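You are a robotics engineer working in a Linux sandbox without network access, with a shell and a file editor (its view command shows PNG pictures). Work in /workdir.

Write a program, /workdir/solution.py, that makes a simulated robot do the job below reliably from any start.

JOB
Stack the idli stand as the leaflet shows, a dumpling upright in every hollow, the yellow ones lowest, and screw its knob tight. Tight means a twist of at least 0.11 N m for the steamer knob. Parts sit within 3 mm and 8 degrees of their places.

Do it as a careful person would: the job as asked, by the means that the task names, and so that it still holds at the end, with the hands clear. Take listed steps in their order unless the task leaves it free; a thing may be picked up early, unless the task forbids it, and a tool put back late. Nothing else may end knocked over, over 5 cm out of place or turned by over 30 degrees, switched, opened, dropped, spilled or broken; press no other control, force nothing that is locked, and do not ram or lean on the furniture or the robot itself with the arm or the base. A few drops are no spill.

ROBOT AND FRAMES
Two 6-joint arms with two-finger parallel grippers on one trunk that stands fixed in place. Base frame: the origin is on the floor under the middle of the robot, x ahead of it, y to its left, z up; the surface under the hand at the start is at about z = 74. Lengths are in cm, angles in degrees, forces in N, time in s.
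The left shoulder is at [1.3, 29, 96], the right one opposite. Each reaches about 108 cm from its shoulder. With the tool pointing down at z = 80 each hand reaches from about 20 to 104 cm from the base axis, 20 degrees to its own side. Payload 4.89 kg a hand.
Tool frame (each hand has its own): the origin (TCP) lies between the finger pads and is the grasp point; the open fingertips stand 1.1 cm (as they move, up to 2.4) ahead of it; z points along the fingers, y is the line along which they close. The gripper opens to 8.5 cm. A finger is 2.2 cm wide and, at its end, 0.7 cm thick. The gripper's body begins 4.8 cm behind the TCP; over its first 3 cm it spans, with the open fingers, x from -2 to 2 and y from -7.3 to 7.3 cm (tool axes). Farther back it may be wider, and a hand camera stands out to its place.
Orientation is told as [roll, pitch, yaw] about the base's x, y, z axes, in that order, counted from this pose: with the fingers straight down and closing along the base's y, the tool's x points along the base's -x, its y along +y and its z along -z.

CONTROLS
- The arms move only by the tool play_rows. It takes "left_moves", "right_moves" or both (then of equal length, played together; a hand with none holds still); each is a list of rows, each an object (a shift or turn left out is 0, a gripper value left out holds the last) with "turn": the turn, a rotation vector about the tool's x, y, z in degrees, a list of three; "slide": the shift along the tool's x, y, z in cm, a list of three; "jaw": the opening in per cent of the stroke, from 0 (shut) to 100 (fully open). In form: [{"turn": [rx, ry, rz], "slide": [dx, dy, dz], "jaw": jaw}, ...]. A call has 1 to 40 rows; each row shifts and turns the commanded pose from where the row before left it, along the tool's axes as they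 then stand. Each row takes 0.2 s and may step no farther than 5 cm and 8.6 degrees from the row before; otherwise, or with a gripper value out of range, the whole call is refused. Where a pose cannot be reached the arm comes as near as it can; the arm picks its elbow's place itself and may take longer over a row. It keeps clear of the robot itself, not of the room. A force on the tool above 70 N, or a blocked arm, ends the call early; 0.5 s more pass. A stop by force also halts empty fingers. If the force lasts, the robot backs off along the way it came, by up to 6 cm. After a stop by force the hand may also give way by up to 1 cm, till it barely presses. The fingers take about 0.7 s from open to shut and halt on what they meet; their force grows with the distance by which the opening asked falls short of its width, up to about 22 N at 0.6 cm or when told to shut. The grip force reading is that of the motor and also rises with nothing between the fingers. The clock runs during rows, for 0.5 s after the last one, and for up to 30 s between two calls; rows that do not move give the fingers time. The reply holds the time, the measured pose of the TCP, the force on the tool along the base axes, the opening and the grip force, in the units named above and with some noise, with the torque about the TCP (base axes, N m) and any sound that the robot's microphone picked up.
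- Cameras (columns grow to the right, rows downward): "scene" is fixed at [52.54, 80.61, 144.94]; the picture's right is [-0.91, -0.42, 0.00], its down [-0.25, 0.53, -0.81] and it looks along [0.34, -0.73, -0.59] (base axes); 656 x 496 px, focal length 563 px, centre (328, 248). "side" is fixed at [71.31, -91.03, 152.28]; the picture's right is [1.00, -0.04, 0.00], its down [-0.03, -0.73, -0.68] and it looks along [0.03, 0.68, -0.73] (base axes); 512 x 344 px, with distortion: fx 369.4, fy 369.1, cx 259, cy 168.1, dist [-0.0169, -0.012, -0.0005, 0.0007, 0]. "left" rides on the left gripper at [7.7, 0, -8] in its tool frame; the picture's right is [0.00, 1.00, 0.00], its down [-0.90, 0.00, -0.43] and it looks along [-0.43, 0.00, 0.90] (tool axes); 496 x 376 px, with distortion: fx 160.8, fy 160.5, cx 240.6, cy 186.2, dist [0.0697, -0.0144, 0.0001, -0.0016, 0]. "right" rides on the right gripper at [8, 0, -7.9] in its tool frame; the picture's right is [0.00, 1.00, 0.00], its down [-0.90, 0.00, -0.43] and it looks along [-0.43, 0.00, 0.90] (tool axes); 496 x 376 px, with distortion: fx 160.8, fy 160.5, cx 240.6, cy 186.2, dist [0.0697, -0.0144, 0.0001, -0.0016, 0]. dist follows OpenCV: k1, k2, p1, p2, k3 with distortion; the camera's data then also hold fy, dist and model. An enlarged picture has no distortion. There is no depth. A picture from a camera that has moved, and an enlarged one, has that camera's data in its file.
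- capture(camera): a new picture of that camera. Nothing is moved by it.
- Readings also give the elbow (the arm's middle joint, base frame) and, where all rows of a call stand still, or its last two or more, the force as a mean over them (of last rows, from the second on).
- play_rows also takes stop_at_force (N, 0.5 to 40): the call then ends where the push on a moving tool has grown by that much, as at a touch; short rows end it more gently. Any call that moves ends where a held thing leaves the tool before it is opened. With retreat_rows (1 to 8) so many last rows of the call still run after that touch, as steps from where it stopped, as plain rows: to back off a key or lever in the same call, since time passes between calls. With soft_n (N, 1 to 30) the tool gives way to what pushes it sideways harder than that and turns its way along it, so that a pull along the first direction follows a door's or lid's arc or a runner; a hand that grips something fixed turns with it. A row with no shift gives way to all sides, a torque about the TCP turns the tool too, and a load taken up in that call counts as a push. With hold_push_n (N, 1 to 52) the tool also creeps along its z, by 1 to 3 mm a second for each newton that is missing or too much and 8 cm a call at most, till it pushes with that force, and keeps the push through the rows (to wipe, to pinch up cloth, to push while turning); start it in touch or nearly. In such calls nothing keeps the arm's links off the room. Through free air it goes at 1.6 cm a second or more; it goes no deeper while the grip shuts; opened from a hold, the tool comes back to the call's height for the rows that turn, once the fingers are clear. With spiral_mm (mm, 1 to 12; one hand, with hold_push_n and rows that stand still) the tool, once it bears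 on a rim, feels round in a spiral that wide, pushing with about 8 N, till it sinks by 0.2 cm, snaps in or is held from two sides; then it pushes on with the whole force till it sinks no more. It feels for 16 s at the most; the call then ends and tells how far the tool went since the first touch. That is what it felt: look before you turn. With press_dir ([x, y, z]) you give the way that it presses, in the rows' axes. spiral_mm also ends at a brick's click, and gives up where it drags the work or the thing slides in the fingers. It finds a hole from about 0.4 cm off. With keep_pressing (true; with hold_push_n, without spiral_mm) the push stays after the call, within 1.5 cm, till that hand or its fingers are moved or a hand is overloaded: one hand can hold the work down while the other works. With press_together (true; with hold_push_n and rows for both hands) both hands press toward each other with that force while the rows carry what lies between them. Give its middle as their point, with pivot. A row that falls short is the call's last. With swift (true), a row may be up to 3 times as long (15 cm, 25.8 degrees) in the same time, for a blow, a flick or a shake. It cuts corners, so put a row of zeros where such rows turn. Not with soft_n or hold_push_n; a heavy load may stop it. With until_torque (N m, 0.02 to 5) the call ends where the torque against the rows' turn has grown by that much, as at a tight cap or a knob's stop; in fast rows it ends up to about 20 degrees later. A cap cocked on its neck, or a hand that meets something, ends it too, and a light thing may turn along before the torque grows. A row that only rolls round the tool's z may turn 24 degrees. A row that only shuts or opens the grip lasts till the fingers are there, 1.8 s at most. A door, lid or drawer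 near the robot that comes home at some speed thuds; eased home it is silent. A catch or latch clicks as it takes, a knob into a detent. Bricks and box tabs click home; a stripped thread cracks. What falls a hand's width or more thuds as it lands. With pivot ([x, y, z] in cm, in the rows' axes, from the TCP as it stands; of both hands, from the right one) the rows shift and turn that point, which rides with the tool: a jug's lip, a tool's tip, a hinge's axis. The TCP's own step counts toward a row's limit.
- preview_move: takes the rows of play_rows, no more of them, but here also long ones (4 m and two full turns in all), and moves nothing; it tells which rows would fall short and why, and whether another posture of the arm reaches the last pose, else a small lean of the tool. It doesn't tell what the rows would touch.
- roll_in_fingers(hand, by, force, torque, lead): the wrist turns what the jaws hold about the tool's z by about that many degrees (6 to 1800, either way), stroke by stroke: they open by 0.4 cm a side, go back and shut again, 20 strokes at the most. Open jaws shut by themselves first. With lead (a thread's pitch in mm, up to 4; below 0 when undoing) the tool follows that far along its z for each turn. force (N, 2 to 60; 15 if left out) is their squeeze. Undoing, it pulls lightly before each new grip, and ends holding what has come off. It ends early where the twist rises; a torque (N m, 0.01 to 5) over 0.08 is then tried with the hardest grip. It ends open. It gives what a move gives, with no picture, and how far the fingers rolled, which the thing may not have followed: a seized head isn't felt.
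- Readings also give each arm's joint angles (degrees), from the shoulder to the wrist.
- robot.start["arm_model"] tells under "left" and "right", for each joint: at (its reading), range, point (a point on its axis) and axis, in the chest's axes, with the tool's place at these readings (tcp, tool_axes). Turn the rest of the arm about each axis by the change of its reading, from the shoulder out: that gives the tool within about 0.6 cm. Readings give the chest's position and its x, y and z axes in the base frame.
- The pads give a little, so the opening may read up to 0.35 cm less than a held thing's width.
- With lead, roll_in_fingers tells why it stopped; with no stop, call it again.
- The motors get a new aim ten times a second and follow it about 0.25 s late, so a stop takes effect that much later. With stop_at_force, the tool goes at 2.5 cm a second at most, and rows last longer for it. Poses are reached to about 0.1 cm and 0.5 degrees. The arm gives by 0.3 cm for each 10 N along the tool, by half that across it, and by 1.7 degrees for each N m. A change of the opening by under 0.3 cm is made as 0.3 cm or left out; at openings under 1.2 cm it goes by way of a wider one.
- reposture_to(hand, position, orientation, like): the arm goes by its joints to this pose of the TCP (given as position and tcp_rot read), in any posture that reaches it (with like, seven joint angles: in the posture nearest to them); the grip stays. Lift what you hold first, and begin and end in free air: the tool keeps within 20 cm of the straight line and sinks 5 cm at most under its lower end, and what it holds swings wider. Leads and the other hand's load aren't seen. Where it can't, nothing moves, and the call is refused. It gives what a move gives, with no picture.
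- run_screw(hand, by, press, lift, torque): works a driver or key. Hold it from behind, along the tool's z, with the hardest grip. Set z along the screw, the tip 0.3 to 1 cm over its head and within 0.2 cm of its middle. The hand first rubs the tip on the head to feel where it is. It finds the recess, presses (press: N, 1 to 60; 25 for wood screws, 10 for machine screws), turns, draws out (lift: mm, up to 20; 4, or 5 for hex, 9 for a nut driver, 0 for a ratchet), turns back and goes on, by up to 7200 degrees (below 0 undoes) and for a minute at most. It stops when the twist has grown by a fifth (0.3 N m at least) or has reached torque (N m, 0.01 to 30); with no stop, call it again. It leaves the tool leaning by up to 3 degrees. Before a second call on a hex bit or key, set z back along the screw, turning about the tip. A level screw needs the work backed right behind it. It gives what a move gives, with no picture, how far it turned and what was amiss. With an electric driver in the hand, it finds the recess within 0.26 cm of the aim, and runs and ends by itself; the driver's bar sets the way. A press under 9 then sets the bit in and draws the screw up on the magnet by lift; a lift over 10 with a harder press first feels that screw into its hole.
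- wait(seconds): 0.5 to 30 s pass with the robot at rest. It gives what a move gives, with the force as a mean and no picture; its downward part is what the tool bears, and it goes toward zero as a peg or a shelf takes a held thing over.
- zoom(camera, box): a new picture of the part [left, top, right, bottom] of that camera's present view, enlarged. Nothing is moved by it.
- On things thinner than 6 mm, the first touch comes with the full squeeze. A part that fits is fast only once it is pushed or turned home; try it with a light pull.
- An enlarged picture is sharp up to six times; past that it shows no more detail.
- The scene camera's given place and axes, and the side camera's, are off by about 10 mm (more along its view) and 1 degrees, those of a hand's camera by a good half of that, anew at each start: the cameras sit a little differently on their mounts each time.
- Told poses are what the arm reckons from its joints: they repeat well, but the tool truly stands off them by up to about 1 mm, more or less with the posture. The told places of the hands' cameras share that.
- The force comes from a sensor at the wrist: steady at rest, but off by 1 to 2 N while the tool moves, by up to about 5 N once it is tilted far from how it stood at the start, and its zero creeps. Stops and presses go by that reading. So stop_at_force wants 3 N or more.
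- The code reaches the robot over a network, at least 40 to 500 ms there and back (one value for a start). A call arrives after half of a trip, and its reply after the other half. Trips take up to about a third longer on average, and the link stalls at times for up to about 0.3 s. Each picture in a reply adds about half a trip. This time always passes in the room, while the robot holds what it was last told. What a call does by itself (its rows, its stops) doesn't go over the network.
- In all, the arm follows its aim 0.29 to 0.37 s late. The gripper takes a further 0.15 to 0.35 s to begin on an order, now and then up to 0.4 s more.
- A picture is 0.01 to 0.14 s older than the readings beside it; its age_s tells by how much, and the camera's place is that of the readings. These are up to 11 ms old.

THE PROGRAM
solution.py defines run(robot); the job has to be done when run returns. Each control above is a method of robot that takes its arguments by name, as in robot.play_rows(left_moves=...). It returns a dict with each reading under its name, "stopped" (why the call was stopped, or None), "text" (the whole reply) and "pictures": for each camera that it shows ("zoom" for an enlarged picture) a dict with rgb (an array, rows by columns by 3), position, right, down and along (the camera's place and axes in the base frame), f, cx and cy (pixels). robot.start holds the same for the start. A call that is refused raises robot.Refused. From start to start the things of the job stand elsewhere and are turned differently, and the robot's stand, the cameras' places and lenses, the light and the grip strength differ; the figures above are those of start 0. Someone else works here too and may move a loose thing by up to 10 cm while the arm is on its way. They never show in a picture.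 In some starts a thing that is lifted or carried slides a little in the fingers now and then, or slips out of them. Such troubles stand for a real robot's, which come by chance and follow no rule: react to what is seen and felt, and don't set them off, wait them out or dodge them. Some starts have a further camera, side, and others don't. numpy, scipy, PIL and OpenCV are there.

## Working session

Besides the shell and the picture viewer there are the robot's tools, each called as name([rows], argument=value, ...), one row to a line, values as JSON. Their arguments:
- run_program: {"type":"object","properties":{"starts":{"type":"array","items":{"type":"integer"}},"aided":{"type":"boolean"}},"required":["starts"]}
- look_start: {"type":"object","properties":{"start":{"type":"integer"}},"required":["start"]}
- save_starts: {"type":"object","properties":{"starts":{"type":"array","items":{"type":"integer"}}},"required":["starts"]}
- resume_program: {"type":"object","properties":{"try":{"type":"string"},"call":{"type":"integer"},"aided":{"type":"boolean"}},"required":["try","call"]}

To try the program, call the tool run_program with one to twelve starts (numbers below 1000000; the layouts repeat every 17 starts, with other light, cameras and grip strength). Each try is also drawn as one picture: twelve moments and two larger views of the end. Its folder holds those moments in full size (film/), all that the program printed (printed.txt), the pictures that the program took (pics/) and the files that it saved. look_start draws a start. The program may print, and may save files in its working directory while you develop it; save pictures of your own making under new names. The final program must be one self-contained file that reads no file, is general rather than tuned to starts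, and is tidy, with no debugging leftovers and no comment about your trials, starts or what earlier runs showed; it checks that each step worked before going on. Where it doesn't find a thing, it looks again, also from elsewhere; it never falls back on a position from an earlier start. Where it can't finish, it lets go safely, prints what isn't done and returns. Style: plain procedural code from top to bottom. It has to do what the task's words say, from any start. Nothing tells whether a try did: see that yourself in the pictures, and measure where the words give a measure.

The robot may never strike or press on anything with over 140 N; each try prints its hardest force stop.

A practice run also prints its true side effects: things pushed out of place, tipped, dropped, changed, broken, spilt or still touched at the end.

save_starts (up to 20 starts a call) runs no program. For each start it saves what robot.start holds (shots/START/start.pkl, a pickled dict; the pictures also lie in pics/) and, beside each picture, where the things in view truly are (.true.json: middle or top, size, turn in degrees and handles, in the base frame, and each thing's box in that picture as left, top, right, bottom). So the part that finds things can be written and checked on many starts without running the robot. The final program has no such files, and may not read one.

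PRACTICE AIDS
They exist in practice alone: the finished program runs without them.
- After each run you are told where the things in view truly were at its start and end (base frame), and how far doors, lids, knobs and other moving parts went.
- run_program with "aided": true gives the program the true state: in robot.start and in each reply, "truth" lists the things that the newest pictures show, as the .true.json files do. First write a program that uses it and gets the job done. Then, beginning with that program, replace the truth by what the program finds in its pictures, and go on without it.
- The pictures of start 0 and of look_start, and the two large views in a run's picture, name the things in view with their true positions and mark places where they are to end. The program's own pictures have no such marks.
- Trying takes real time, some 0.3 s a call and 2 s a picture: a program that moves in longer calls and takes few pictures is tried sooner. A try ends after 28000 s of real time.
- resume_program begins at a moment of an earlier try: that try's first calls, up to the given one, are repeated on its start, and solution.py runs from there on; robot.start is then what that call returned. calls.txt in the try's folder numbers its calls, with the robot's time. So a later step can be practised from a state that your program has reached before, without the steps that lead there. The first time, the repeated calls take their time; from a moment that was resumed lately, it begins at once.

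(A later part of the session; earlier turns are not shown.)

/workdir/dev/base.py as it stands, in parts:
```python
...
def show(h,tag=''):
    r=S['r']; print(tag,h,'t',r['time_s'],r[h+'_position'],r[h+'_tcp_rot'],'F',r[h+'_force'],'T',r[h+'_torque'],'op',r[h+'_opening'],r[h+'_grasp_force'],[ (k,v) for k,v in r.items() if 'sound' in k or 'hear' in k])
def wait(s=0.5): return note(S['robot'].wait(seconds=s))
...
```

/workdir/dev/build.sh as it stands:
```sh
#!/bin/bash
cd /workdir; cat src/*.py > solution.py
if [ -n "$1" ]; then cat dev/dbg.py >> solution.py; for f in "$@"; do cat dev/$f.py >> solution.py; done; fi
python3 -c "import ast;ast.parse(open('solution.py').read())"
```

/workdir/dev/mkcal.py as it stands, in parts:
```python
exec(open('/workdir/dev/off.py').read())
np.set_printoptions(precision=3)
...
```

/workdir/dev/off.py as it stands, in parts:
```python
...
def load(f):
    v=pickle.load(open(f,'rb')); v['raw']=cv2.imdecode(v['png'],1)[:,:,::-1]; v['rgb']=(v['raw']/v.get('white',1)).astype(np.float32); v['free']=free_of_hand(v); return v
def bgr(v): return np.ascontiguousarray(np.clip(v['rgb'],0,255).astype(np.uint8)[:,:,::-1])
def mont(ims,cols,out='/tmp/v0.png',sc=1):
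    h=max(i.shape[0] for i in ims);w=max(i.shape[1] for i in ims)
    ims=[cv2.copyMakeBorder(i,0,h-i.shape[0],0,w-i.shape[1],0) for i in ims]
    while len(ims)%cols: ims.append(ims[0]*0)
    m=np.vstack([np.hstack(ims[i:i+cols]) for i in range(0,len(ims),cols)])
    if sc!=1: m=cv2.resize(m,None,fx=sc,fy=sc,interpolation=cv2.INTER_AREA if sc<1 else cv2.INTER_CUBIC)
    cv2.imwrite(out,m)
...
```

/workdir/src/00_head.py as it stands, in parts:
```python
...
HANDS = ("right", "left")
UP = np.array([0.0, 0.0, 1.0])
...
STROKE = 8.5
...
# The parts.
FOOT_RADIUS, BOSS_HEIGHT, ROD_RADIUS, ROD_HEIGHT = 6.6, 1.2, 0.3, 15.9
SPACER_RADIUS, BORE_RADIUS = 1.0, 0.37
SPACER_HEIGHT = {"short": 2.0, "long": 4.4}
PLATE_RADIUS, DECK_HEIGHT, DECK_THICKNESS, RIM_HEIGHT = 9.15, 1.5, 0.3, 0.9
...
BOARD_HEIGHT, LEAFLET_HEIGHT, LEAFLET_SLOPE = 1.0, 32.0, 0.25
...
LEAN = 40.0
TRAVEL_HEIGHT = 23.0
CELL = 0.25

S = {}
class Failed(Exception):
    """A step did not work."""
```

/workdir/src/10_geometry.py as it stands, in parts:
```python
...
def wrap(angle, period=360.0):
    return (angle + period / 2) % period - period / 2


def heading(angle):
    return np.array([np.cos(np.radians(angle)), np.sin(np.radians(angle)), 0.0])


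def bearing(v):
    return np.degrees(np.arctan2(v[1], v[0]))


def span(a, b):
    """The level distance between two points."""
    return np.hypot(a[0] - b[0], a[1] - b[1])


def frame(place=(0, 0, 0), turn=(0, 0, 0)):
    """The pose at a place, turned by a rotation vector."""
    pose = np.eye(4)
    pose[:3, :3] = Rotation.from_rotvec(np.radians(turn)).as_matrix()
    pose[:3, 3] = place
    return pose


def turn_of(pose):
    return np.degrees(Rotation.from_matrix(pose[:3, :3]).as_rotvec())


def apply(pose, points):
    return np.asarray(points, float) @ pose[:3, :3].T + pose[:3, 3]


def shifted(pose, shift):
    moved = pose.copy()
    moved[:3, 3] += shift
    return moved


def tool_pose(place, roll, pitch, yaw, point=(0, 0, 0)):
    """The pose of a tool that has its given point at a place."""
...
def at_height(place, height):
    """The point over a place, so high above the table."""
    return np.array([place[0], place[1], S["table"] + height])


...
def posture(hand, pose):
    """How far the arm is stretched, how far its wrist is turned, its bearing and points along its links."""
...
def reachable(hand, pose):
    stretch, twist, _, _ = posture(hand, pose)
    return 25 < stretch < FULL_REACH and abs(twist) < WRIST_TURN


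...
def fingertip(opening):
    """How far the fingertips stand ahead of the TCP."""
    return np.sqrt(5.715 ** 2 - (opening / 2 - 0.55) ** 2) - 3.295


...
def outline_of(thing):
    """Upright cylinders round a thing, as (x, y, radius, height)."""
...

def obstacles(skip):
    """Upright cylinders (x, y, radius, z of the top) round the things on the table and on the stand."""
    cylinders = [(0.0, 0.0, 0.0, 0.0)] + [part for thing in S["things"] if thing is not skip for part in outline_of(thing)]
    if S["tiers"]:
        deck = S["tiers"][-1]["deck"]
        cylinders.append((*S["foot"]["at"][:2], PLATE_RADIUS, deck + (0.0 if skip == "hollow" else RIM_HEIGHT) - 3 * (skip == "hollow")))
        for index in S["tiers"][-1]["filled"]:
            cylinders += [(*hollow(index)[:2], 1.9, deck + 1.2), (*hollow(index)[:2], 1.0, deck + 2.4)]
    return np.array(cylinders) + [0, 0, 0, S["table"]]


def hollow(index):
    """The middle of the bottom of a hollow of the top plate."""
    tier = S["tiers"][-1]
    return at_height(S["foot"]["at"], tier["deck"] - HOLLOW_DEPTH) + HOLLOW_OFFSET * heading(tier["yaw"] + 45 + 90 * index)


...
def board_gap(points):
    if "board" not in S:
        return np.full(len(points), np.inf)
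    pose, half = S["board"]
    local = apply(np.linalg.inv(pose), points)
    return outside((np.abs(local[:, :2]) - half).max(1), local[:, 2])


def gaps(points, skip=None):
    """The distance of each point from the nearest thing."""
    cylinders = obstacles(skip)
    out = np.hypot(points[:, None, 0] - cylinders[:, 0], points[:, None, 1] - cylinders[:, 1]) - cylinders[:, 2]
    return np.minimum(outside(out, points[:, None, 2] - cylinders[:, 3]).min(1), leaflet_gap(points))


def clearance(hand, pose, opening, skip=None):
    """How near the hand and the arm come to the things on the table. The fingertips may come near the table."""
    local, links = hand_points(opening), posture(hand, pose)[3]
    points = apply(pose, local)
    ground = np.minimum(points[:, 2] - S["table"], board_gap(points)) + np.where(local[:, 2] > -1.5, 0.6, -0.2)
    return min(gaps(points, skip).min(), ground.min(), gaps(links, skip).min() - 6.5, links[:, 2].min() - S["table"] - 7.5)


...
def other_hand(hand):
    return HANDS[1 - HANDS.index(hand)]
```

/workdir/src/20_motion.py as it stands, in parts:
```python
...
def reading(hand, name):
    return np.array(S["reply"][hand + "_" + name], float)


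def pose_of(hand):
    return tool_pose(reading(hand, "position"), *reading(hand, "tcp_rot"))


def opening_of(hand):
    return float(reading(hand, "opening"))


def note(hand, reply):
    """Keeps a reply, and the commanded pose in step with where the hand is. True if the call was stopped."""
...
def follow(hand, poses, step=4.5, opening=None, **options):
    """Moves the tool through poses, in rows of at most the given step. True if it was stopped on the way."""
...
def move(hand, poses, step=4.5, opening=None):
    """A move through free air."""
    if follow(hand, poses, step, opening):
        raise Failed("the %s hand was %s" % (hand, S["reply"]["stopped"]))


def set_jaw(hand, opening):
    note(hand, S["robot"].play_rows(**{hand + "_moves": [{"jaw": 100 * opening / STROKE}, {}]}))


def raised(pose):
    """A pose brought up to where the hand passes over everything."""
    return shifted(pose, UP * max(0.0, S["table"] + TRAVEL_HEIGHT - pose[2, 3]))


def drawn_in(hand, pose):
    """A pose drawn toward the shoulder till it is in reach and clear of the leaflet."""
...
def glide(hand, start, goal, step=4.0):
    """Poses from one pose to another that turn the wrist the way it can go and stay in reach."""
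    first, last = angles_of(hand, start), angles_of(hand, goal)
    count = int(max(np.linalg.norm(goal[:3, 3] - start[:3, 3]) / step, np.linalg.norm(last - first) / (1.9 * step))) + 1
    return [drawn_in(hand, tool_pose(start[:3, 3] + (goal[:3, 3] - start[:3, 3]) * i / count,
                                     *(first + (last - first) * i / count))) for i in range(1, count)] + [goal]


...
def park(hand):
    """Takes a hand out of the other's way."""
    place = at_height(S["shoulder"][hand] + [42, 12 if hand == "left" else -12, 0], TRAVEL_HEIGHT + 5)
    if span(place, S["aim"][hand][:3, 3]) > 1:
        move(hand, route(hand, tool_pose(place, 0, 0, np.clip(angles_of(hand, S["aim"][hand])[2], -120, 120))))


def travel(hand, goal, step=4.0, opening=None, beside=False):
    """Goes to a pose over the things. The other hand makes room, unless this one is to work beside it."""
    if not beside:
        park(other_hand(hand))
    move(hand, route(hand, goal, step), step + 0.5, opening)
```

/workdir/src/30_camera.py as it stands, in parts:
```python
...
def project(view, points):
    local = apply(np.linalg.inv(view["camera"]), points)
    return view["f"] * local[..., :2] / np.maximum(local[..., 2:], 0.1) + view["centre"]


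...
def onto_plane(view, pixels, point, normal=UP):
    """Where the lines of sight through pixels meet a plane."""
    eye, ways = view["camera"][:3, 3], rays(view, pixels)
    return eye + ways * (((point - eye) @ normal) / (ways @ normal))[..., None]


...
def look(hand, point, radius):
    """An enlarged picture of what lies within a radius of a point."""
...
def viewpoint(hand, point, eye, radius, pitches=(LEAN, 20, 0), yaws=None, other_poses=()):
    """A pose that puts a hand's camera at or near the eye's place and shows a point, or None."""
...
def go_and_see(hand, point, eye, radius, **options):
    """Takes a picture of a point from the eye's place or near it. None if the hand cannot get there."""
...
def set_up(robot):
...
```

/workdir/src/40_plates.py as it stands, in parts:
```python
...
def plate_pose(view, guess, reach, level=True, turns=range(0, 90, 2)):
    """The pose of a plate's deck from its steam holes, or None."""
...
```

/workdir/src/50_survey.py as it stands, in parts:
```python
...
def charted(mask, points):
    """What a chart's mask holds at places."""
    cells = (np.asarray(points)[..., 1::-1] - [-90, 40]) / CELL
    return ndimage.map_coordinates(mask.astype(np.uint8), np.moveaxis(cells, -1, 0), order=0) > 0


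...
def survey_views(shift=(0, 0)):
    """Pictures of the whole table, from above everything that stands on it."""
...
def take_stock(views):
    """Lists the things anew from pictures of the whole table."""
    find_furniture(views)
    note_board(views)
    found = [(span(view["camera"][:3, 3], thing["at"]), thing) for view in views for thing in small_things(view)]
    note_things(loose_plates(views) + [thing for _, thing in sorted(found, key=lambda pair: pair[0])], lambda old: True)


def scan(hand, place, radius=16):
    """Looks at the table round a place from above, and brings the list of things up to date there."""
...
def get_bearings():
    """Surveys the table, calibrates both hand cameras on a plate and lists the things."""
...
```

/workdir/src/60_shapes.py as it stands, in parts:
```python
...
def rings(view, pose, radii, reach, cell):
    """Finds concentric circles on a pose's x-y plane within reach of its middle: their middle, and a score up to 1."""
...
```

```bash
cd /workdir; cat > src/70_handling.py <<'E'


# ---------------------------------------------------------------- picking up and putting down

def hands_for(place):
    return sorted(HANDS, key=lambda hand: span(S["shoulder"][hand], place) + (8 if hand == "left" else 0))


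def room_for(hand, pose, opening, skip, lift=6.0):
    """The clearance at a pose and on the way down to it; below zero if the arm does not reach that far."""
    if not (reachable(hand, pose) and reachable(hand, shifted(pose, lift * UP))):
        return -9.0
    room = clearance(hand, pose, opening, skip)
    if room > 0:
        way = glide(hand, drawn_in(hand, raised(pose)), shifted(pose, lift * UP)) + [shifted(pose, lift / 2 * UP)]
        room = min([room] + [clearance(hand, step, opening, skip) for step in way])
    return room


def best_pose(hand, poses, opening, skip, enough=1.0, least=0.25):
    """Of some poses, one with room round it that stretches the arm and turns the wrist little. Or None."""
    def effort(pose):
        stretch, twist, _, _ = posture(hand, pose)
        return abs(twist - posture(hand, S["aim"][hand])[1]) + 12 * max(0, stretch - 74) + 2 * max(0, abs(twist) - 145)

    best, most = None, least
    for pose in sorted((pose for pose in poses if reachable(hand, pose)), key=effort):
        room = room_for(hand, pose, opening, skip)
        if room >= enough:
            return pose
        if room > most + 0.1 * (best is not None):
            best, most = pose, room
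    return best


def all_round(place, pitch, point):
    return [tool_pose(place, 0, pitch, yaw, point) for yaw in range(0, 360, 10)]


def drop_from_list(thing):
    S["things"] = [other for other in S["things"] if other is not thing]


def listed(*kinds):
    return [thing for thing in S["things"] if thing["kind"] in kinds]


def find(kind, suits=lambda thing: True):
    """A loose thing of a kind, just seen from above, the hand that saw it, and that view. Nearest the stand first."""
    for shift in ((0, 0), (-6, 9), (5, -9), None):
        for _ in range(6):
            things = [thing for thing in listed(kind) if suits(thing)]
            if not things:
                break
            thing = min(things, key=lambda thing: span(thing["at"], S["foot"]["at"]) + 200 * thing.get("misses", 0))
            hand = hands_for(thing["at"])[0]
            scan(hand, thing["at"], 22 if kind == "plate" else 16)
            if any(thing is other for other in S["things"]):
                thing["misses"] = thing.get("misses", 0) + 1
                return thing, hand
        if shift is not None:
            take_stock(survey_views(shift))
    raise Failed("no %s was found" % kind)


def free_spots(hand, margin):
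    """Bare places on the table, the handiest for a hand first."""
    spots = np.array([at_height((x, y), 0.5) for x in range(50, 110, 2) for y in range(-70, 60, 2)])
    inner = np.all([charted(S["top"], spots + (margin + 2) * heading(a)) for a in range(0, 360, 45)], axis=0)
    room = np.minimum(gaps(spots), board_gap(spots) + 1.0)
    room = np.minimum(room, np.linalg.norm((spots - S["foot"]["at"])[:, :2], axis=1) - PLATE_RADIUS - 1)
    cost = np.abs(np.linalg.norm((spots - S["shoulder"][hand])[:, :2], axis=1) - 70) - 3 * np.minimum(room, margin + 5)
    return [at_height(spots[i], 0) for i in np.argsort(cost) if inner[i] and room[i] > margin]


def lift(hand, height, step=2.5):
    move(hand, [shifted(S["aim"][hand], height * UP)], step)


# ---------------------------------------------------------------- the stand

def see_stand(hand):
    """The rod's tip as a hand's camera sees it from where it is, or None. Notes where the stand is."""
    radius, height = (PLATE_RADIUS, S["tiers"][-1]["deck"] + RIM_HEIGHT) if S["tiers"] else (FOOT_RADIUS, 0.2)
    rim = at_height(S["foot"]["at"], height)
    for reach, cell in ((1.5, 0.06), (12.0, 0.1)):
        view = look(hand, rim, radius + reach)
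        place, score = rings(view, frame(rim), [radius], reach, cell)
        trace(view, "stand", place - rim, score)
        if score > 0.4:
            break
    else:
        return None
    S["foot"]["at"] = place
    tip = at_height(place, ROD_HEIGHT)
    if span(place, rim) > 1.5:
        return None
    view = look(hand, tip, 1.0)
    place, score = rings(view, frame(tip), [TIP_RADIUS, ROD_RADIUS], 0.3, 0.0125)
    trace(view, "tip", place - tip, score)
    if score > 0.3:
        S["foot"]["at"] = tip = place
    return tip


def over_stand(hand, height, **options):
    """Takes a hand's camera over the rod and returns the rod's tip."""
    for _ in range(3):
        foot = S["foot"]["at"]
        pose = viewpoint(hand, at_height(foot, ROD_HEIGHT - 4), at_height(foot, height), 6, **options)
        if pose is None:
            raise Failed("the %s hand cannot look down on the stand" % hand)
        travel(hand, pose, opening=STROKE, beside="other_poses" in options)
        tip = see_stand(hand)
        if tip is not None:
            return tip
    raise Failed("the stand was not found")


# ---------------------------------------------------------------- spacers

def spacer_top(view, guess, heights, reach):
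    """The middle of a spacer's top, sought along the line of sight to a guess at some heights, and the score."""
    pixel = project(view, guess)
    found = [rings(view, frame(onto_plane(view, pixel, np.array([0, 0, z]))), [BORE_RADIUS, SPACER_RADIUS - 0.03], reach, 0.02)
             for z in heights]
    trace(view, "spacer", np.array([f[1] for f in found]))
    return max(found, key=lambda pair: pair[1])


def measure_spacer(hand, thing):
    """Looks straight down on a spacer and notes its length and the middle of its base."""
    tops = {base + height: (name, base) for name, height in SPACER_HEIGHT.items() for base in (0.0, BOARD_HEIGHT)}
    top = at_height(thing["at"], 3.2)
    view = go_and_see(hand, top, at_height(top, 24), 2.8)
    if view is None:
        raise Failed("a spacer cannot be seen")
    top, score = spacer_top(view, top, S["table"] + np.array(list(tops)), 1.6)
    if score < 0.4:
        raise Failed("a spacer does not stand where it was seen")
    thing["length"], base = tops[min(tops, key=lambda height: abs(S["table"] + height - top[2]))]
    thing["at"] = at_height(top, base)


def take_spacer(length):
    """Picks up a spacer. Returns the hand, and the middle of the spacer's top in the tool's frame."""
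    for _ in range(5):
        thing, hand = find("spacer", lambda thing: thing.get("length", length) == length)
        measure_spacer(hand, thing)
        if thing["length"] == length:
            break
        thing["misses"] = 0
    else:
        raise Failed("no %s spacer was found" % length)
    height, point = SPACER_HEIGHT[length], SPACER_GRIP[length]
    top = thing["at"] + height * UP
    grip = thing["at"] + SPACER_GRIP_HEIGHT[length] * UP
    for hand in hands_for(top):
        pose = best_pose(hand, all_round(grip, LEAN, point), 3.6, thing)
        if pose is not None and best_pose(hand, all_round(at_height(S["foot"]["at"], 14), LEAN, point), 3.6, S["foot"]) is not None:
            break
    else:
        raise Failed("there is no room to grip a spacer")
    travel(hand, shifted(pose, 3.5 * UP), opening=3.6)
    seen, score = spacer_top(look(hand, top, 2.0), top, [top[2]], 0.8)
    if score < 0.4:
        raise Failed("the spacer has moved")
    pose = shifted(pose, seen - top)
    move(hand, [shifted(pose, 2.5 * UP)])
    touch_free(hand, pose)
    set_jaw(hand, 0.0)
    held = apply(np.linalg.inv(pose_of(hand)), seen)
    drop_from_list(thing)
    lift(hand, 5)
    check_grip(hand, 2 * SPACER_RADIUS)
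    return hand, held


def touch_free(hand, pose, force=6.0):
    """A short, slow move on which nothing should be touched."""
    if follow(hand, [pose], 1.0, stop_at_force=force):
        raise Failed("the %s hand met something: %s" % (hand, S["reply"]["stopped"]))
    follow(hand, [pose])


def check_grip(hand, width):
    if abs(opening_of(hand) - width) > 0.3:
        raise Failed("the %s hand does not hold its part" % hand)


def put_spacer(length):
    """Threads a spacer on the rod and lets it down on the stack."""
    hand, held = take_spacer(length)
    height = SPACER_HEIGHT[length]
    low = max(S["stack"] + height + 0.3, ROD_HEIGHT - 9.3 + height - SPACER_GRIP_HEIGHT[length])
    for _ in range(3):
        end = best_pose(hand, all_round(at_height(S["foot"]["at"], low), LEAN, held), 3.0, "rod", least=-0.5)
        if end is None:
            raise Failed("there is no room to put the spacer on the rod")
        hover = shifted(end, (ROD_HEIGHT + height + 1.2 - low) * UP)
        travel(hand, shifted(hover, 2.6 * heading(bearing(-hover[:3, 2]))), 3.0)
        tip = see_stand(hand)
        if tip is not None:
            break
    else:
        raise Failed("the stand was not found")
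    top = apply(pose_of(hand), held)
    top, score = spacer_top(look(hand, top, 1.6), top, top[2] - np.arange(0, 1.3, 0.3), 0.5)
    check_grip(hand, 2 * SPACER_RADIUS)
    if score < 0.3:
        raise Failed("the spacer is not seen in the hand")
    hover = shifted(S["aim"][hand], tip - top + (height + 0.5) * UP)
    move(hand, [shifted(hover, 0.5 * UP), hover], 1.5)
    trace(look(hand, tip, 1.5), "hover")
    if follow(hand, [shifted(hover, -1.7 * UP)], 0.3, stop_at_force=4.0):
        trace(None, "spacer stopped", S["reply"]["text"])
        note(hand, S["robot"].play_rows(**{hand + "_moves": [{}, {}]}, hold_push_n=6, spiral_mm=4,
                                        press_dir=(-S["aim"][hand][2, :3]).tolist()))
        trace(None, "spiral", S["reply"]["text"])
        if pose_of(hand)[2, 3] > hover[2, 3] - 1.0:
            raise Failed("the spacer did not go on the rod")
    touch_free(hand, shifted(S["aim"][hand], (end[2, 3] - S["aim"][hand][2, 3]) * UP), 8.0)
    check_grip(hand, 2 * SPACER_RADIUS)
    set_jaw(hand, 3.0)
    S["stack"] += height
    back = shifted(S["aim"][hand], -3.5 * S["aim"][hand][:3, 2])
    move(hand, [back, raised(back)], 3.0)
    trace(look(hand, at_height(tip, S["stack"]), 2), "spacer on")


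# ---------------------------------------------------------------- plates

def rim_pose(middle, way, side):
    """The pose that grips a level plate's rim at a bearing from its middle, the camera to one side or the other."""
    grip = middle + (PLATE_RADIUS - 0.125) * heading(way) + RIM_GRIP_HEIGHT * UP
    return tool_pose(grip, -side * RIM_LEAN, 0, way - 90 * side, (0, 0, fingertip(0.5) - 0.45))


def rim_grips(hand, plate, thing):
    """The pose to take a plate and the plate's yaw on the stand, such that there is room at both ends. Or None."""
    middle = at_height(S["foot"]["at"], S["stack"] + DECK_THICKNESS)
    yaw, choices = bearing(plate[:3, 0]), []
    home = bearing(S["shoulder"][hand] - middle)
    for side in (1, -1):
        ends = []
        for way in home + np.arange(-75, 76, 5):
            pose = rim_pose(middle, way, side)
            high = shifted(pose, (S["table"] + ROD_HEIGHT + 3 - middle[2]) * UP)
            if reachable(hand, pose) and reachable(hand, high) and clearance(hand, pose, 2.0, "rod") > 0.5:
                stretch, twist, _, _ = posture(hand, high)
                ends.append((way, abs(way - home) + 8 * max(0, stretch - 75) + max(0, abs(twist) - 140)))
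        for end, cost in ends:
            for quarter in range(0, 360, 90 if S["tiers"] else 15):
                final = S["tiers"][0]["yaw"] if S["tiers"] else yaw
                pose = rim_pose(plate[:3, 3], end - final + yaw + quarter, side)
                if reachable(hand, pose):
                    stretch, twist, _, _ = posture(hand, pose)
                    turn = abs(wrap(yaw - final + quarter))
                    choices.append((cost + turn / 3 + 4 * max(0, stretch - 75) + max(0, abs(twist) - 140), pose, final - quarter))
    for enough in (0.8, 0.3):
        for _, pose, final in sorted(choices, key=lambda choice: choice[0]):
            if room_for(hand, pose, 2.0, thing) > enough:
                return pose, final
    return None


def take_plate():
    """Picks up a plate by its rim. Returns the hand, the plate's pose in the tool's frame and its yaw on the stand."""
    thing, _ = find("plate")
    for hand in sorted(HANDS, key=lambda hand: span(S["shoulder"][hand], thing["at"]) - (10 if hand == "left" else 0)):
        middle = at_height(thing["at"], DECK_HEIGHT)
        view = go_and_see(hand, middle, at_height(middle, 34), PLATE_RADIUS + 1)
        plate = view and plate_pose(view, frame(middle), 2.0)
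        if plate is None:
            continue
        trace(view, "plate", plate[:3, 3], bearing(plate[:3, 0]))
        plate = frame(onto_plane(view, project(view, plate[:3, 3]), middle), bearing(plate[:3, 0]) * UP)
        grip = rim_grips(hand, plate, thing)
        if grip is not None:
            break
    else:
        raise Failed("a plate cannot be gripped")
    pose, yaw = grip
    travel(hand, pose @ frame((0, 0, -3.0)), opening=2.0)
    view = look(hand, plate[:3, 3], PLATE_RADIUS)
    seen = plate_pose(view, plate, 0.8, turns=[-3, 0, 3])
    trace(view, "before grip", None if seen is None else seen[:3, 3] - plate[:3, 3])
    if seen is None:
        raise Failed("the plate has moved")
    touch_free(hand, shifted(pose, seen[:3, 3] - plate[:3, 3]))
    set_jaw(hand, 0.0)
    held = np.linalg.inv(pose_of(hand)) @ seen
    drop_from_list(thing)
    lift(hand, 4, 1.0)
    S["load"][hand] = apply(held, [PLATE_RADIUS * heading(way) for way in range(0, 360, 20)])
    return hand, plate_in_hand(hand, held), yaw


def plate_in_hand(hand, held):
    """The pose of the held plate in the tool's frame, seen anew."""
    check_grip(hand, 0.5)
    plate = pose_of(hand) @ held
    view = look(hand, plate[:3, 3], PLATE_RADIUS)
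    seen = plate_pose(view, plate, 1.2, level=False, turns=range(-6, 7, 3))
    trace(view, "in hand", None if seen is None else ((np.linalg.inv(plate) @ seen)[:3, 3], turn_of(np.linalg.inv(plate) @ seen)), opening_of(hand))
    return held if seen is None else np.linalg.inv(view["tool"]) @ seen


def put_plate():
    """Threads a plate on the rod while the other hand watches from above, and lets it down on the stack."""
    hand, held, yaw = take_plate()
    watcher = other_hand(hand)

    def holding(place, height):
        return frame(at_height(place, height), yaw * UP) @ np.linalg.inv(held)

    hover = holding(S["foot"]["at"], ROD_HEIGHT + 2.5)
    aside = shifted(hover, 13 * heading(bearing(hover[:3, 3] - S["foot"]["at"])))
    travel(hand, aside, 2.5)
    held = plate_in_hand(hand, held)
    tip = over_stand(watcher, ROD_HEIGHT + 27, other_poses=[hover, aside, raised(hover)])
    move(hand, [holding(tip, ROD_HEIGHT + 2.5), holding(tip, ROD_HEIGHT + 1.0)], 2.0)
    held = plate_in_hand(hand, held)
    move(hand, [holding(tip, ROD_HEIGHT + 1.0)], 1.0)
    for _ in range(4):
        plate = pose_of(hand) @ held
        view = look(watcher, plate[:3, 3], PLATE_RADIUS)
        seen = plate_pose(view, plate, 1.0, level=False, turns=[0])
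        trace(view, "watch", None if seen is None else (seen[:3, 3] - tip, turn_of(np.linalg.inv(plate) @ seen)))
        view = look(watcher, plate[:3, 3], 1.2)
        hole, score = rings(view, frame(plate[:3, 3]), [BORE_RADIUS], 0.6, 0.0125)
        trace(view, "hole", hole - tip, score)
        if span(hole, tip) < 0.04:
            break
        move(hand, [shifted(S["aim"][hand], (tip - hole) * [1, 1, 0])])
    stopped = follow(hand, [shifted(S["aim"][hand], -2.5 * UP)], 0.3, stop_at_force=4.0)
    trace(look(watcher, plate[:3, 3], PLATE_RADIUS), "threaded", stopped, reading(hand, "force"))
    held = plate_in_hand(hand, held)
    park(watcher)
    deck = S["stack"] + DECK_THICKNESS
    touch_free(hand, shifted(S["aim"][hand], (S["table"] + deck + 0.1 - (pose_of(hand) @ held)[2, 3]) * UP), 6.0)
    held = plate_in_hand(hand, held)
    set_jaw(hand, 2.0)
    S["load"][hand] = np.zeros((0, 3))
    S["tiers"].append({"deck": deck, "yaw": yaw, "filled": []})
    S["stack"] = deck
    back = S["aim"][hand] @ frame((0, 0, -3.5))
    move(hand, [back], 1.0)
    view = look(hand, at_height(tip, deck), PLATE_RADIUS)
    seen = plate_pose(view, frame(at_height(tip, deck), yaw * UP), 1.0, level=False, turns=range(-8, 9, 2))
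    trace(view, "plate on", None if seen is None else (seen[:3, 3] - at_height(tip, deck), turn_of(frame(turn=-yaw * UP) @ seen)))
E
python3 - <<'E'
s=open('src/00_head.py').read()
s=s.replace('FOOT_RADIUS, BOSS_HEIGHT, ROD_RADIUS, ROD_HEIGHT = 6.6, 1.2, 0.3, 15.9','FOOT_RADIUS, BOSS_HEIGHT, ROD_RADIUS, TIP_RADIUS, ROD_HEIGHT = 6.6, 1.2, 0.3, 0.18, 15.85')
s=s.replace('TRAVEL_HEIGHT = 23.0\n','''SPACER_GRIP = {"short": (0, 0, 1.7), "long": (0, 0, 1.4)}
SPACER_GRIP_HEIGHT = {"short": 1.45, "long": 3.3}
RIM_LEAN, RIM_GRIP_HEIGHT = 25.0, 0.3
TRAVEL_HEIGHT = 23.0
''')
open('src/00_head.py','w').write(s)
s=open('src/10_geometry.py').read()
i=s.index('def obstacles'); j=s.index('def hollow(')
s=s[:i]+'''def obstacles(skip):
    """Upright cylinders (x, y, radius, z of the top) round the things on the table and on the stand.

    Skip is a thing, or "rod" for work along the rod, or "hollow" for work in the top plate's hollows.
    """
    cylinders = [(0.0, 0.0, 0.0, 0.0)] + [part for thing in S["things"] if thing is not skip
                                          for part in outline_of(thing)[:1 if skip == "rod" else None]]
    if S["tiers"]:
        deck = S["tiers"][-1]["deck"]
        cylinders.append((*S["foot"]["at"][:2], PLATE_RADIUS, deck + (-2.5 if skip == "hollow" else RIM_HEIGHT)))
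        for index in S["tiers"][-1]["filled"]:
            cylinders += [(*hollow(index)[:2], 1.8, deck + 1.2), (*hollow(index)[:2], 1.0, deck + 2.4)]
    return np.array(cylinders) + [0, 0, 0, S["table"]]


'''+s[j:]
open('src/10_geometry.py','w').write(s)
E
cat > dev/dbg.py <<'E'


import pickle, time, os
np.set_printoptions(precision=2,suppress=True,linewidth=200,legacy='1.25')
D={'n':0,'calls':0,'log':None}
def save(view,name,**kw):
    if view is None: return
    v={k:x for k,x in view.items() if k not in('rgb','free','raw')}; v.update(kw); v['white']=S['white'][view['hand']].copy()
    v['png']=cv2.imencode('.png',view['raw'][:,:,::-1])[1]
    pickle.dump(v,open(name+'.pkl','wb'))
def fmt(a):
    if isinstance(a,(float,np.floating)): return '%.2f'%a
    if isinstance(a,tuple): return ' '.join(fmt(x) for x in a)
    return str(a)
def trace(view,name,*args):
    D['n']+=1
    save(view,'v%03d_%s'%(D['n'],name.replace(' ','_')),args=args)
    if D['log'] is None: D['log']=open('log.txt','w')
    D['log'].write('%d c%d t%.0f %s %s\n'%(D['n'],D['calls'],S['reply'].get('time_s',0),name,fmt(args))); D['log'].flush()
class Counting:
    def __init__(s,r): s.r=r; s.start=r.start; s.Refused=r.Refused
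    def __getattr__(s,n):
        f=getattr(s.r,n)
        def g(**k):
            D['calls']+=1; r=f(**k)
            if 'truth' in r: D['truth']=r['truth']
            if r.get('stopped') or 'sound' in r.get('text','').lower(): trace(None,'REPLY',n,r.get('stopped'),[l for l in r['text'].split('\n') if 'sound' in l.lower()])
            return r
        return g
def checkpoint(name):
    st={k:v for k,v in S.items() if k not in('robot','reply') and not isinstance(k,tuple)}
    st['lens']={h:{k:(v if k!='rgb' else v[:,:,:1]*0) for k,v in S['robot'].start['pictures'][h].items()} for h in HANDS}
    pickle.dump((st,D['calls']),open('state_%s.pkl'%name,'wb')); trace(None,'CHECKPOINT',name)
def restore(robot,path):
    st,calls=pickle.load(open(path,'rb')); S.clear(); S.update(st); S['robot']=Counting(robot); D['calls']=calls
    S['robot'].start=dict(robot.start,pictures=st['lens']); S['reply']=S['robot'].wait(seconds=0.5)
E
cat > dev/r1.py <<'E'
def run(robot):
    set_up(Counting(robot))
    get_bearings(); trace(None,'table',S['table'],S['leaflet'],[(t['kind'][:2],t['at'][:2].round().tolist()) for t in S['things']])
    checkpoint('a')
    put_spacer('short'); checkpoint('b')
    put_plate(); checkpoint('c')
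    for k in ('knob','round','pointed'):
        t=listed(k)[0]; c=at_height(t['at'],1.5); hand=hands_for(c)[0]; way=bearing(S['shoulder'][hand]-c)
        for a in (-40,40):
            trace(go_and_see(hand,c,at_height(c+25*heading(way+a),16.5),3,pitches=(-30,-20),yaws=way+a+180+np.arange(-20,21,10)),k,c)
    put_spacer('long'); checkpoint('d')
    put_plate(); checkpoint('e')
    over_stand('right',36)
E
cat > dev/show.py <<'E'
exec(open('/workdir/dev/off.py').read())
# usage: show.py RUN cols scale pattern...
run=sys.argv[1]; cols=int(sys.argv[2]); sc=float(sys.argv[3]); ims=[]
fs=sorted({f for p in sys.argv[4:] for f in glob.glob('/workdir/runs/%s/v%s.pkl'%(run,p))})
for f in fs:
    im=cv2.resize(bgr(load(f)),None,fx=sc,fy=sc,interpolation=cv2.INTER_AREA); cv2.putText(im,(f.split('/')[-2][4:].replace('start','') +' ' if '*' in run else '')+os.path.basename(f)[1:-4],(2,12),0,0.42,(0,255,0)); ims.append(im)
mont(ims,cols)
E
dev/build.sh r1
```

```text
(no output)
```

run_program(starts=[31])

```text
start 31: the program crashed; ended at 212 s after 112 calls; force stops 0; side effects: steam plate0 is still touched; picture: runs/010_start31/film.png
truly, at the start (base frame, cm): steamer foot middle [82.0, -3.0, 81.9], turned -90.0 degrees; short spacer middle [77.0, -13.1, 75.0], turned 34.0 degrees; steamer plate middle [70.5, 15.6, 75.2], turned -81.0 degrees; round dumpling middle [73.7, -51.7, 75.5], turned 129.0 degrees; round dumpling middle [67.6, 0.9, 75.5], turned -121.0 degrees; round dumpling middle [97.1, -12.0, 75.5], turned 84.0 degrees; round dumpling middle [65.2, -18.1, 76.5], turned -35.0 degrees; long spacer middle [70.4, -5.9, 76.2], turned 140.0 degrees; steamer plate middle [76.0, 40.4, 75.2], turned -68.0 degrees; pointed dumpling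 middle [72.8, -32.9, 76.8], turned 5.0 degrees; pointed dumpling middle [96.2, -1.0, 75.8], turned 145.0 degrees; pointed dumpling middle [60.2, -26.9, 75.8], turned 97.0 degrees; pointed dumpling middle [89.7, -26.9, 75.8], turned -47.0 degrees; long spacer middle [84.8, 8.3, 76.2], turned 72.0 degrees; steamer plate middle [92.2, 25.7, 75.2], turned -49.0 degrees; pointed dumpling middle [89.2, -14.0, 75.8], turned 26.0 degrees
truly, at the end (base frame, cm): steamer foot middle [82.0, -3.0, 81.9], turned -90.0 degrees; short spacer middle [82.0, -2.9, 76.2], turned 60.0 degrees; steamer plate middle [82.1, -3.0, 89.1], turned -82.0 degrees; round dumpling middle [73.7, -51.7, 75.5], turned 129.0 degrees; round dumpling middle [67.6, 0.9, 75.5], turned -121.0 degrees; round dumpling middle [97.1, -12.0, 75.5], turned 84.0 degrees; round dumpling middle [65.2, -18.1, 76.5], turned -35.0 degrees; long spacer middle [70.4, -5.9, 76.2], turned 140.0 degrees; steamer plate middle [76.0, 40.4, 75.2], turned -68.0 degrees; pointed dumpling middle [72.8, -32.9, 76.8], turned 5.0 degrees; pointed dumpling middle [96.2, -1.0, 75.8], turned 145.0 degrees; pointed dumpling middle [60.2, -26.9, 75.8], turned 97.0 degrees; pointed dumpling middle [89.7, -26.9, 75.8], turned -47.0 degrees; long spacer middle [84.8, 8.3, 76.2], turned 72.0 degrees; steamer plate middle [92.2, 25.7, 75.2], turned -49.0 degrees; pointed dumpling middle [89.2, -14.0, 75.8], turned 26.0 degrees
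Traceback (most recent call last):
  File "solution.py", line 1303, in run
    put_plate(); checkpoint('c')
    ~~~~~~~~~^^
  File "solution.py", line 1251, in put_plate
    touch_free(hand, shifted(S["aim"][hand], (S["table"] + deck + 0.1 - (pose_of(hand) @ held)[2, 3]) * UP), 6.0)
    ~~~~~~~~~~^^^^^^^^^^^^^^^^^^^^^^^^^^^^^^^^^^^^^^^^^^^^^^^^^^^^^^^^^^^^^^^^^^^^^^^^^^^^^^^^^^^^^^^^^^^^^^^^^^^
  File "solution.py", line 1092, in touch_free
    raise Failed("the %s hand met something: %s" % (hand, S["reply"]["stopped"]))
<run_path>.Failed: the left hand met something: stopped in row 4 (left hand): the force on the tool changed by as much as was asked; the commanded pose now lies on the row's line, as far along as the tool got
```

```bash
cd /workdir; cat runs/010_start31/log.txt; python3 dev/show.py 010_start31 5 0.7 '*'
```

```text
1 c47 t98 table 73.98 107.25 -20.50 23.50 [('fo', [82.0, -3.0]), ('pl', [92.0, 26.0]), ('pl', [70.0, 16.0]), ('pl', [76.0, 40.0]), ('po', [89.0, -14.0]), ('ro', [97.0, -12.0]), ('kn', [97.0, -33.0]), ('sp', [85.0, 8.0]), ('po', [90.0, -27.0]), ('po', [80.0, -34.0]), ('po', [96.0, -1.0]), ('sp', [77.0, -13.0]), ('po', [60.0, -27.0]), ('sp', [66.0, -12.0]), ('ro', [65.0, -18.0]), ('po', [73.0, -33.0]), ('po', [104.0, -25.0]), ('po', [70.0, -41.0]), ('ro', [68.0, 1.0]), ('sp', [72.0, -5.0]), ('ro', [73.0, -52.0])]
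2 c47 t98 CHECKPOINT a
3 c52 t111 spacer [0.57 0.73 0.91 0.92]
4 c56 t117 spacer [0.91 0.94 0.51 0.37]
5 c58 t121 spacer [0.89]
6 c65 t133 stand [-0.11  0.31  0.  ] 0.66
7 c66 t133 tip [ 0.03 -0.12  0.  ] 0.49
8 c67 t133 spacer [0.31 0.46 0.57 0.62 0.65]
9 c69 t136 hover 
10 c75 t150 spacer on 
11 c75 t150 CHECKPOINT b
12 c80 t161 plate [70.48 15.56 75.54] 9.58
13 c82 t169 before grip [0.05 0.09 0.04]
14 c87 t177 in hand None 0.48
15 c89 t182 in hand None 0.48
16 c91 t186 stand [-0.    0.11  0.  ] 0.98
17 c92 t186 tip [ 0.02 -0.07  0.  ] 0.48
18 c94 t190 in hand None 0.48
19 c96 t192 watch None
20 c97 t192 hole [-0.32  0.39  1.03] 0.26
21 c99 t194 watch [-0.09  0.13  3.98] [-14.8  -14.1    0.78]
22 c100 t194 hole [-0.03  0.1   1.02] 0.60
23 c102 t196 watch None
24 c103 t196 hole [-0.07 -0.03  1.04] 0.54
25 c105 t199 watch None
26 c106 t199 hole [-0.06 -0.04  1.04] 0.58
27 c109 t204 threaded False [-0.1 -0.3 -3. ]
28 c110 t204 in hand None 0.48
29 c112 t209 REPLY play_rows stopped in row 4 (left hand): the force on the tool changed by as much as was asked; the commanded pose now lies on the row's line, as far along as the tool got []
```

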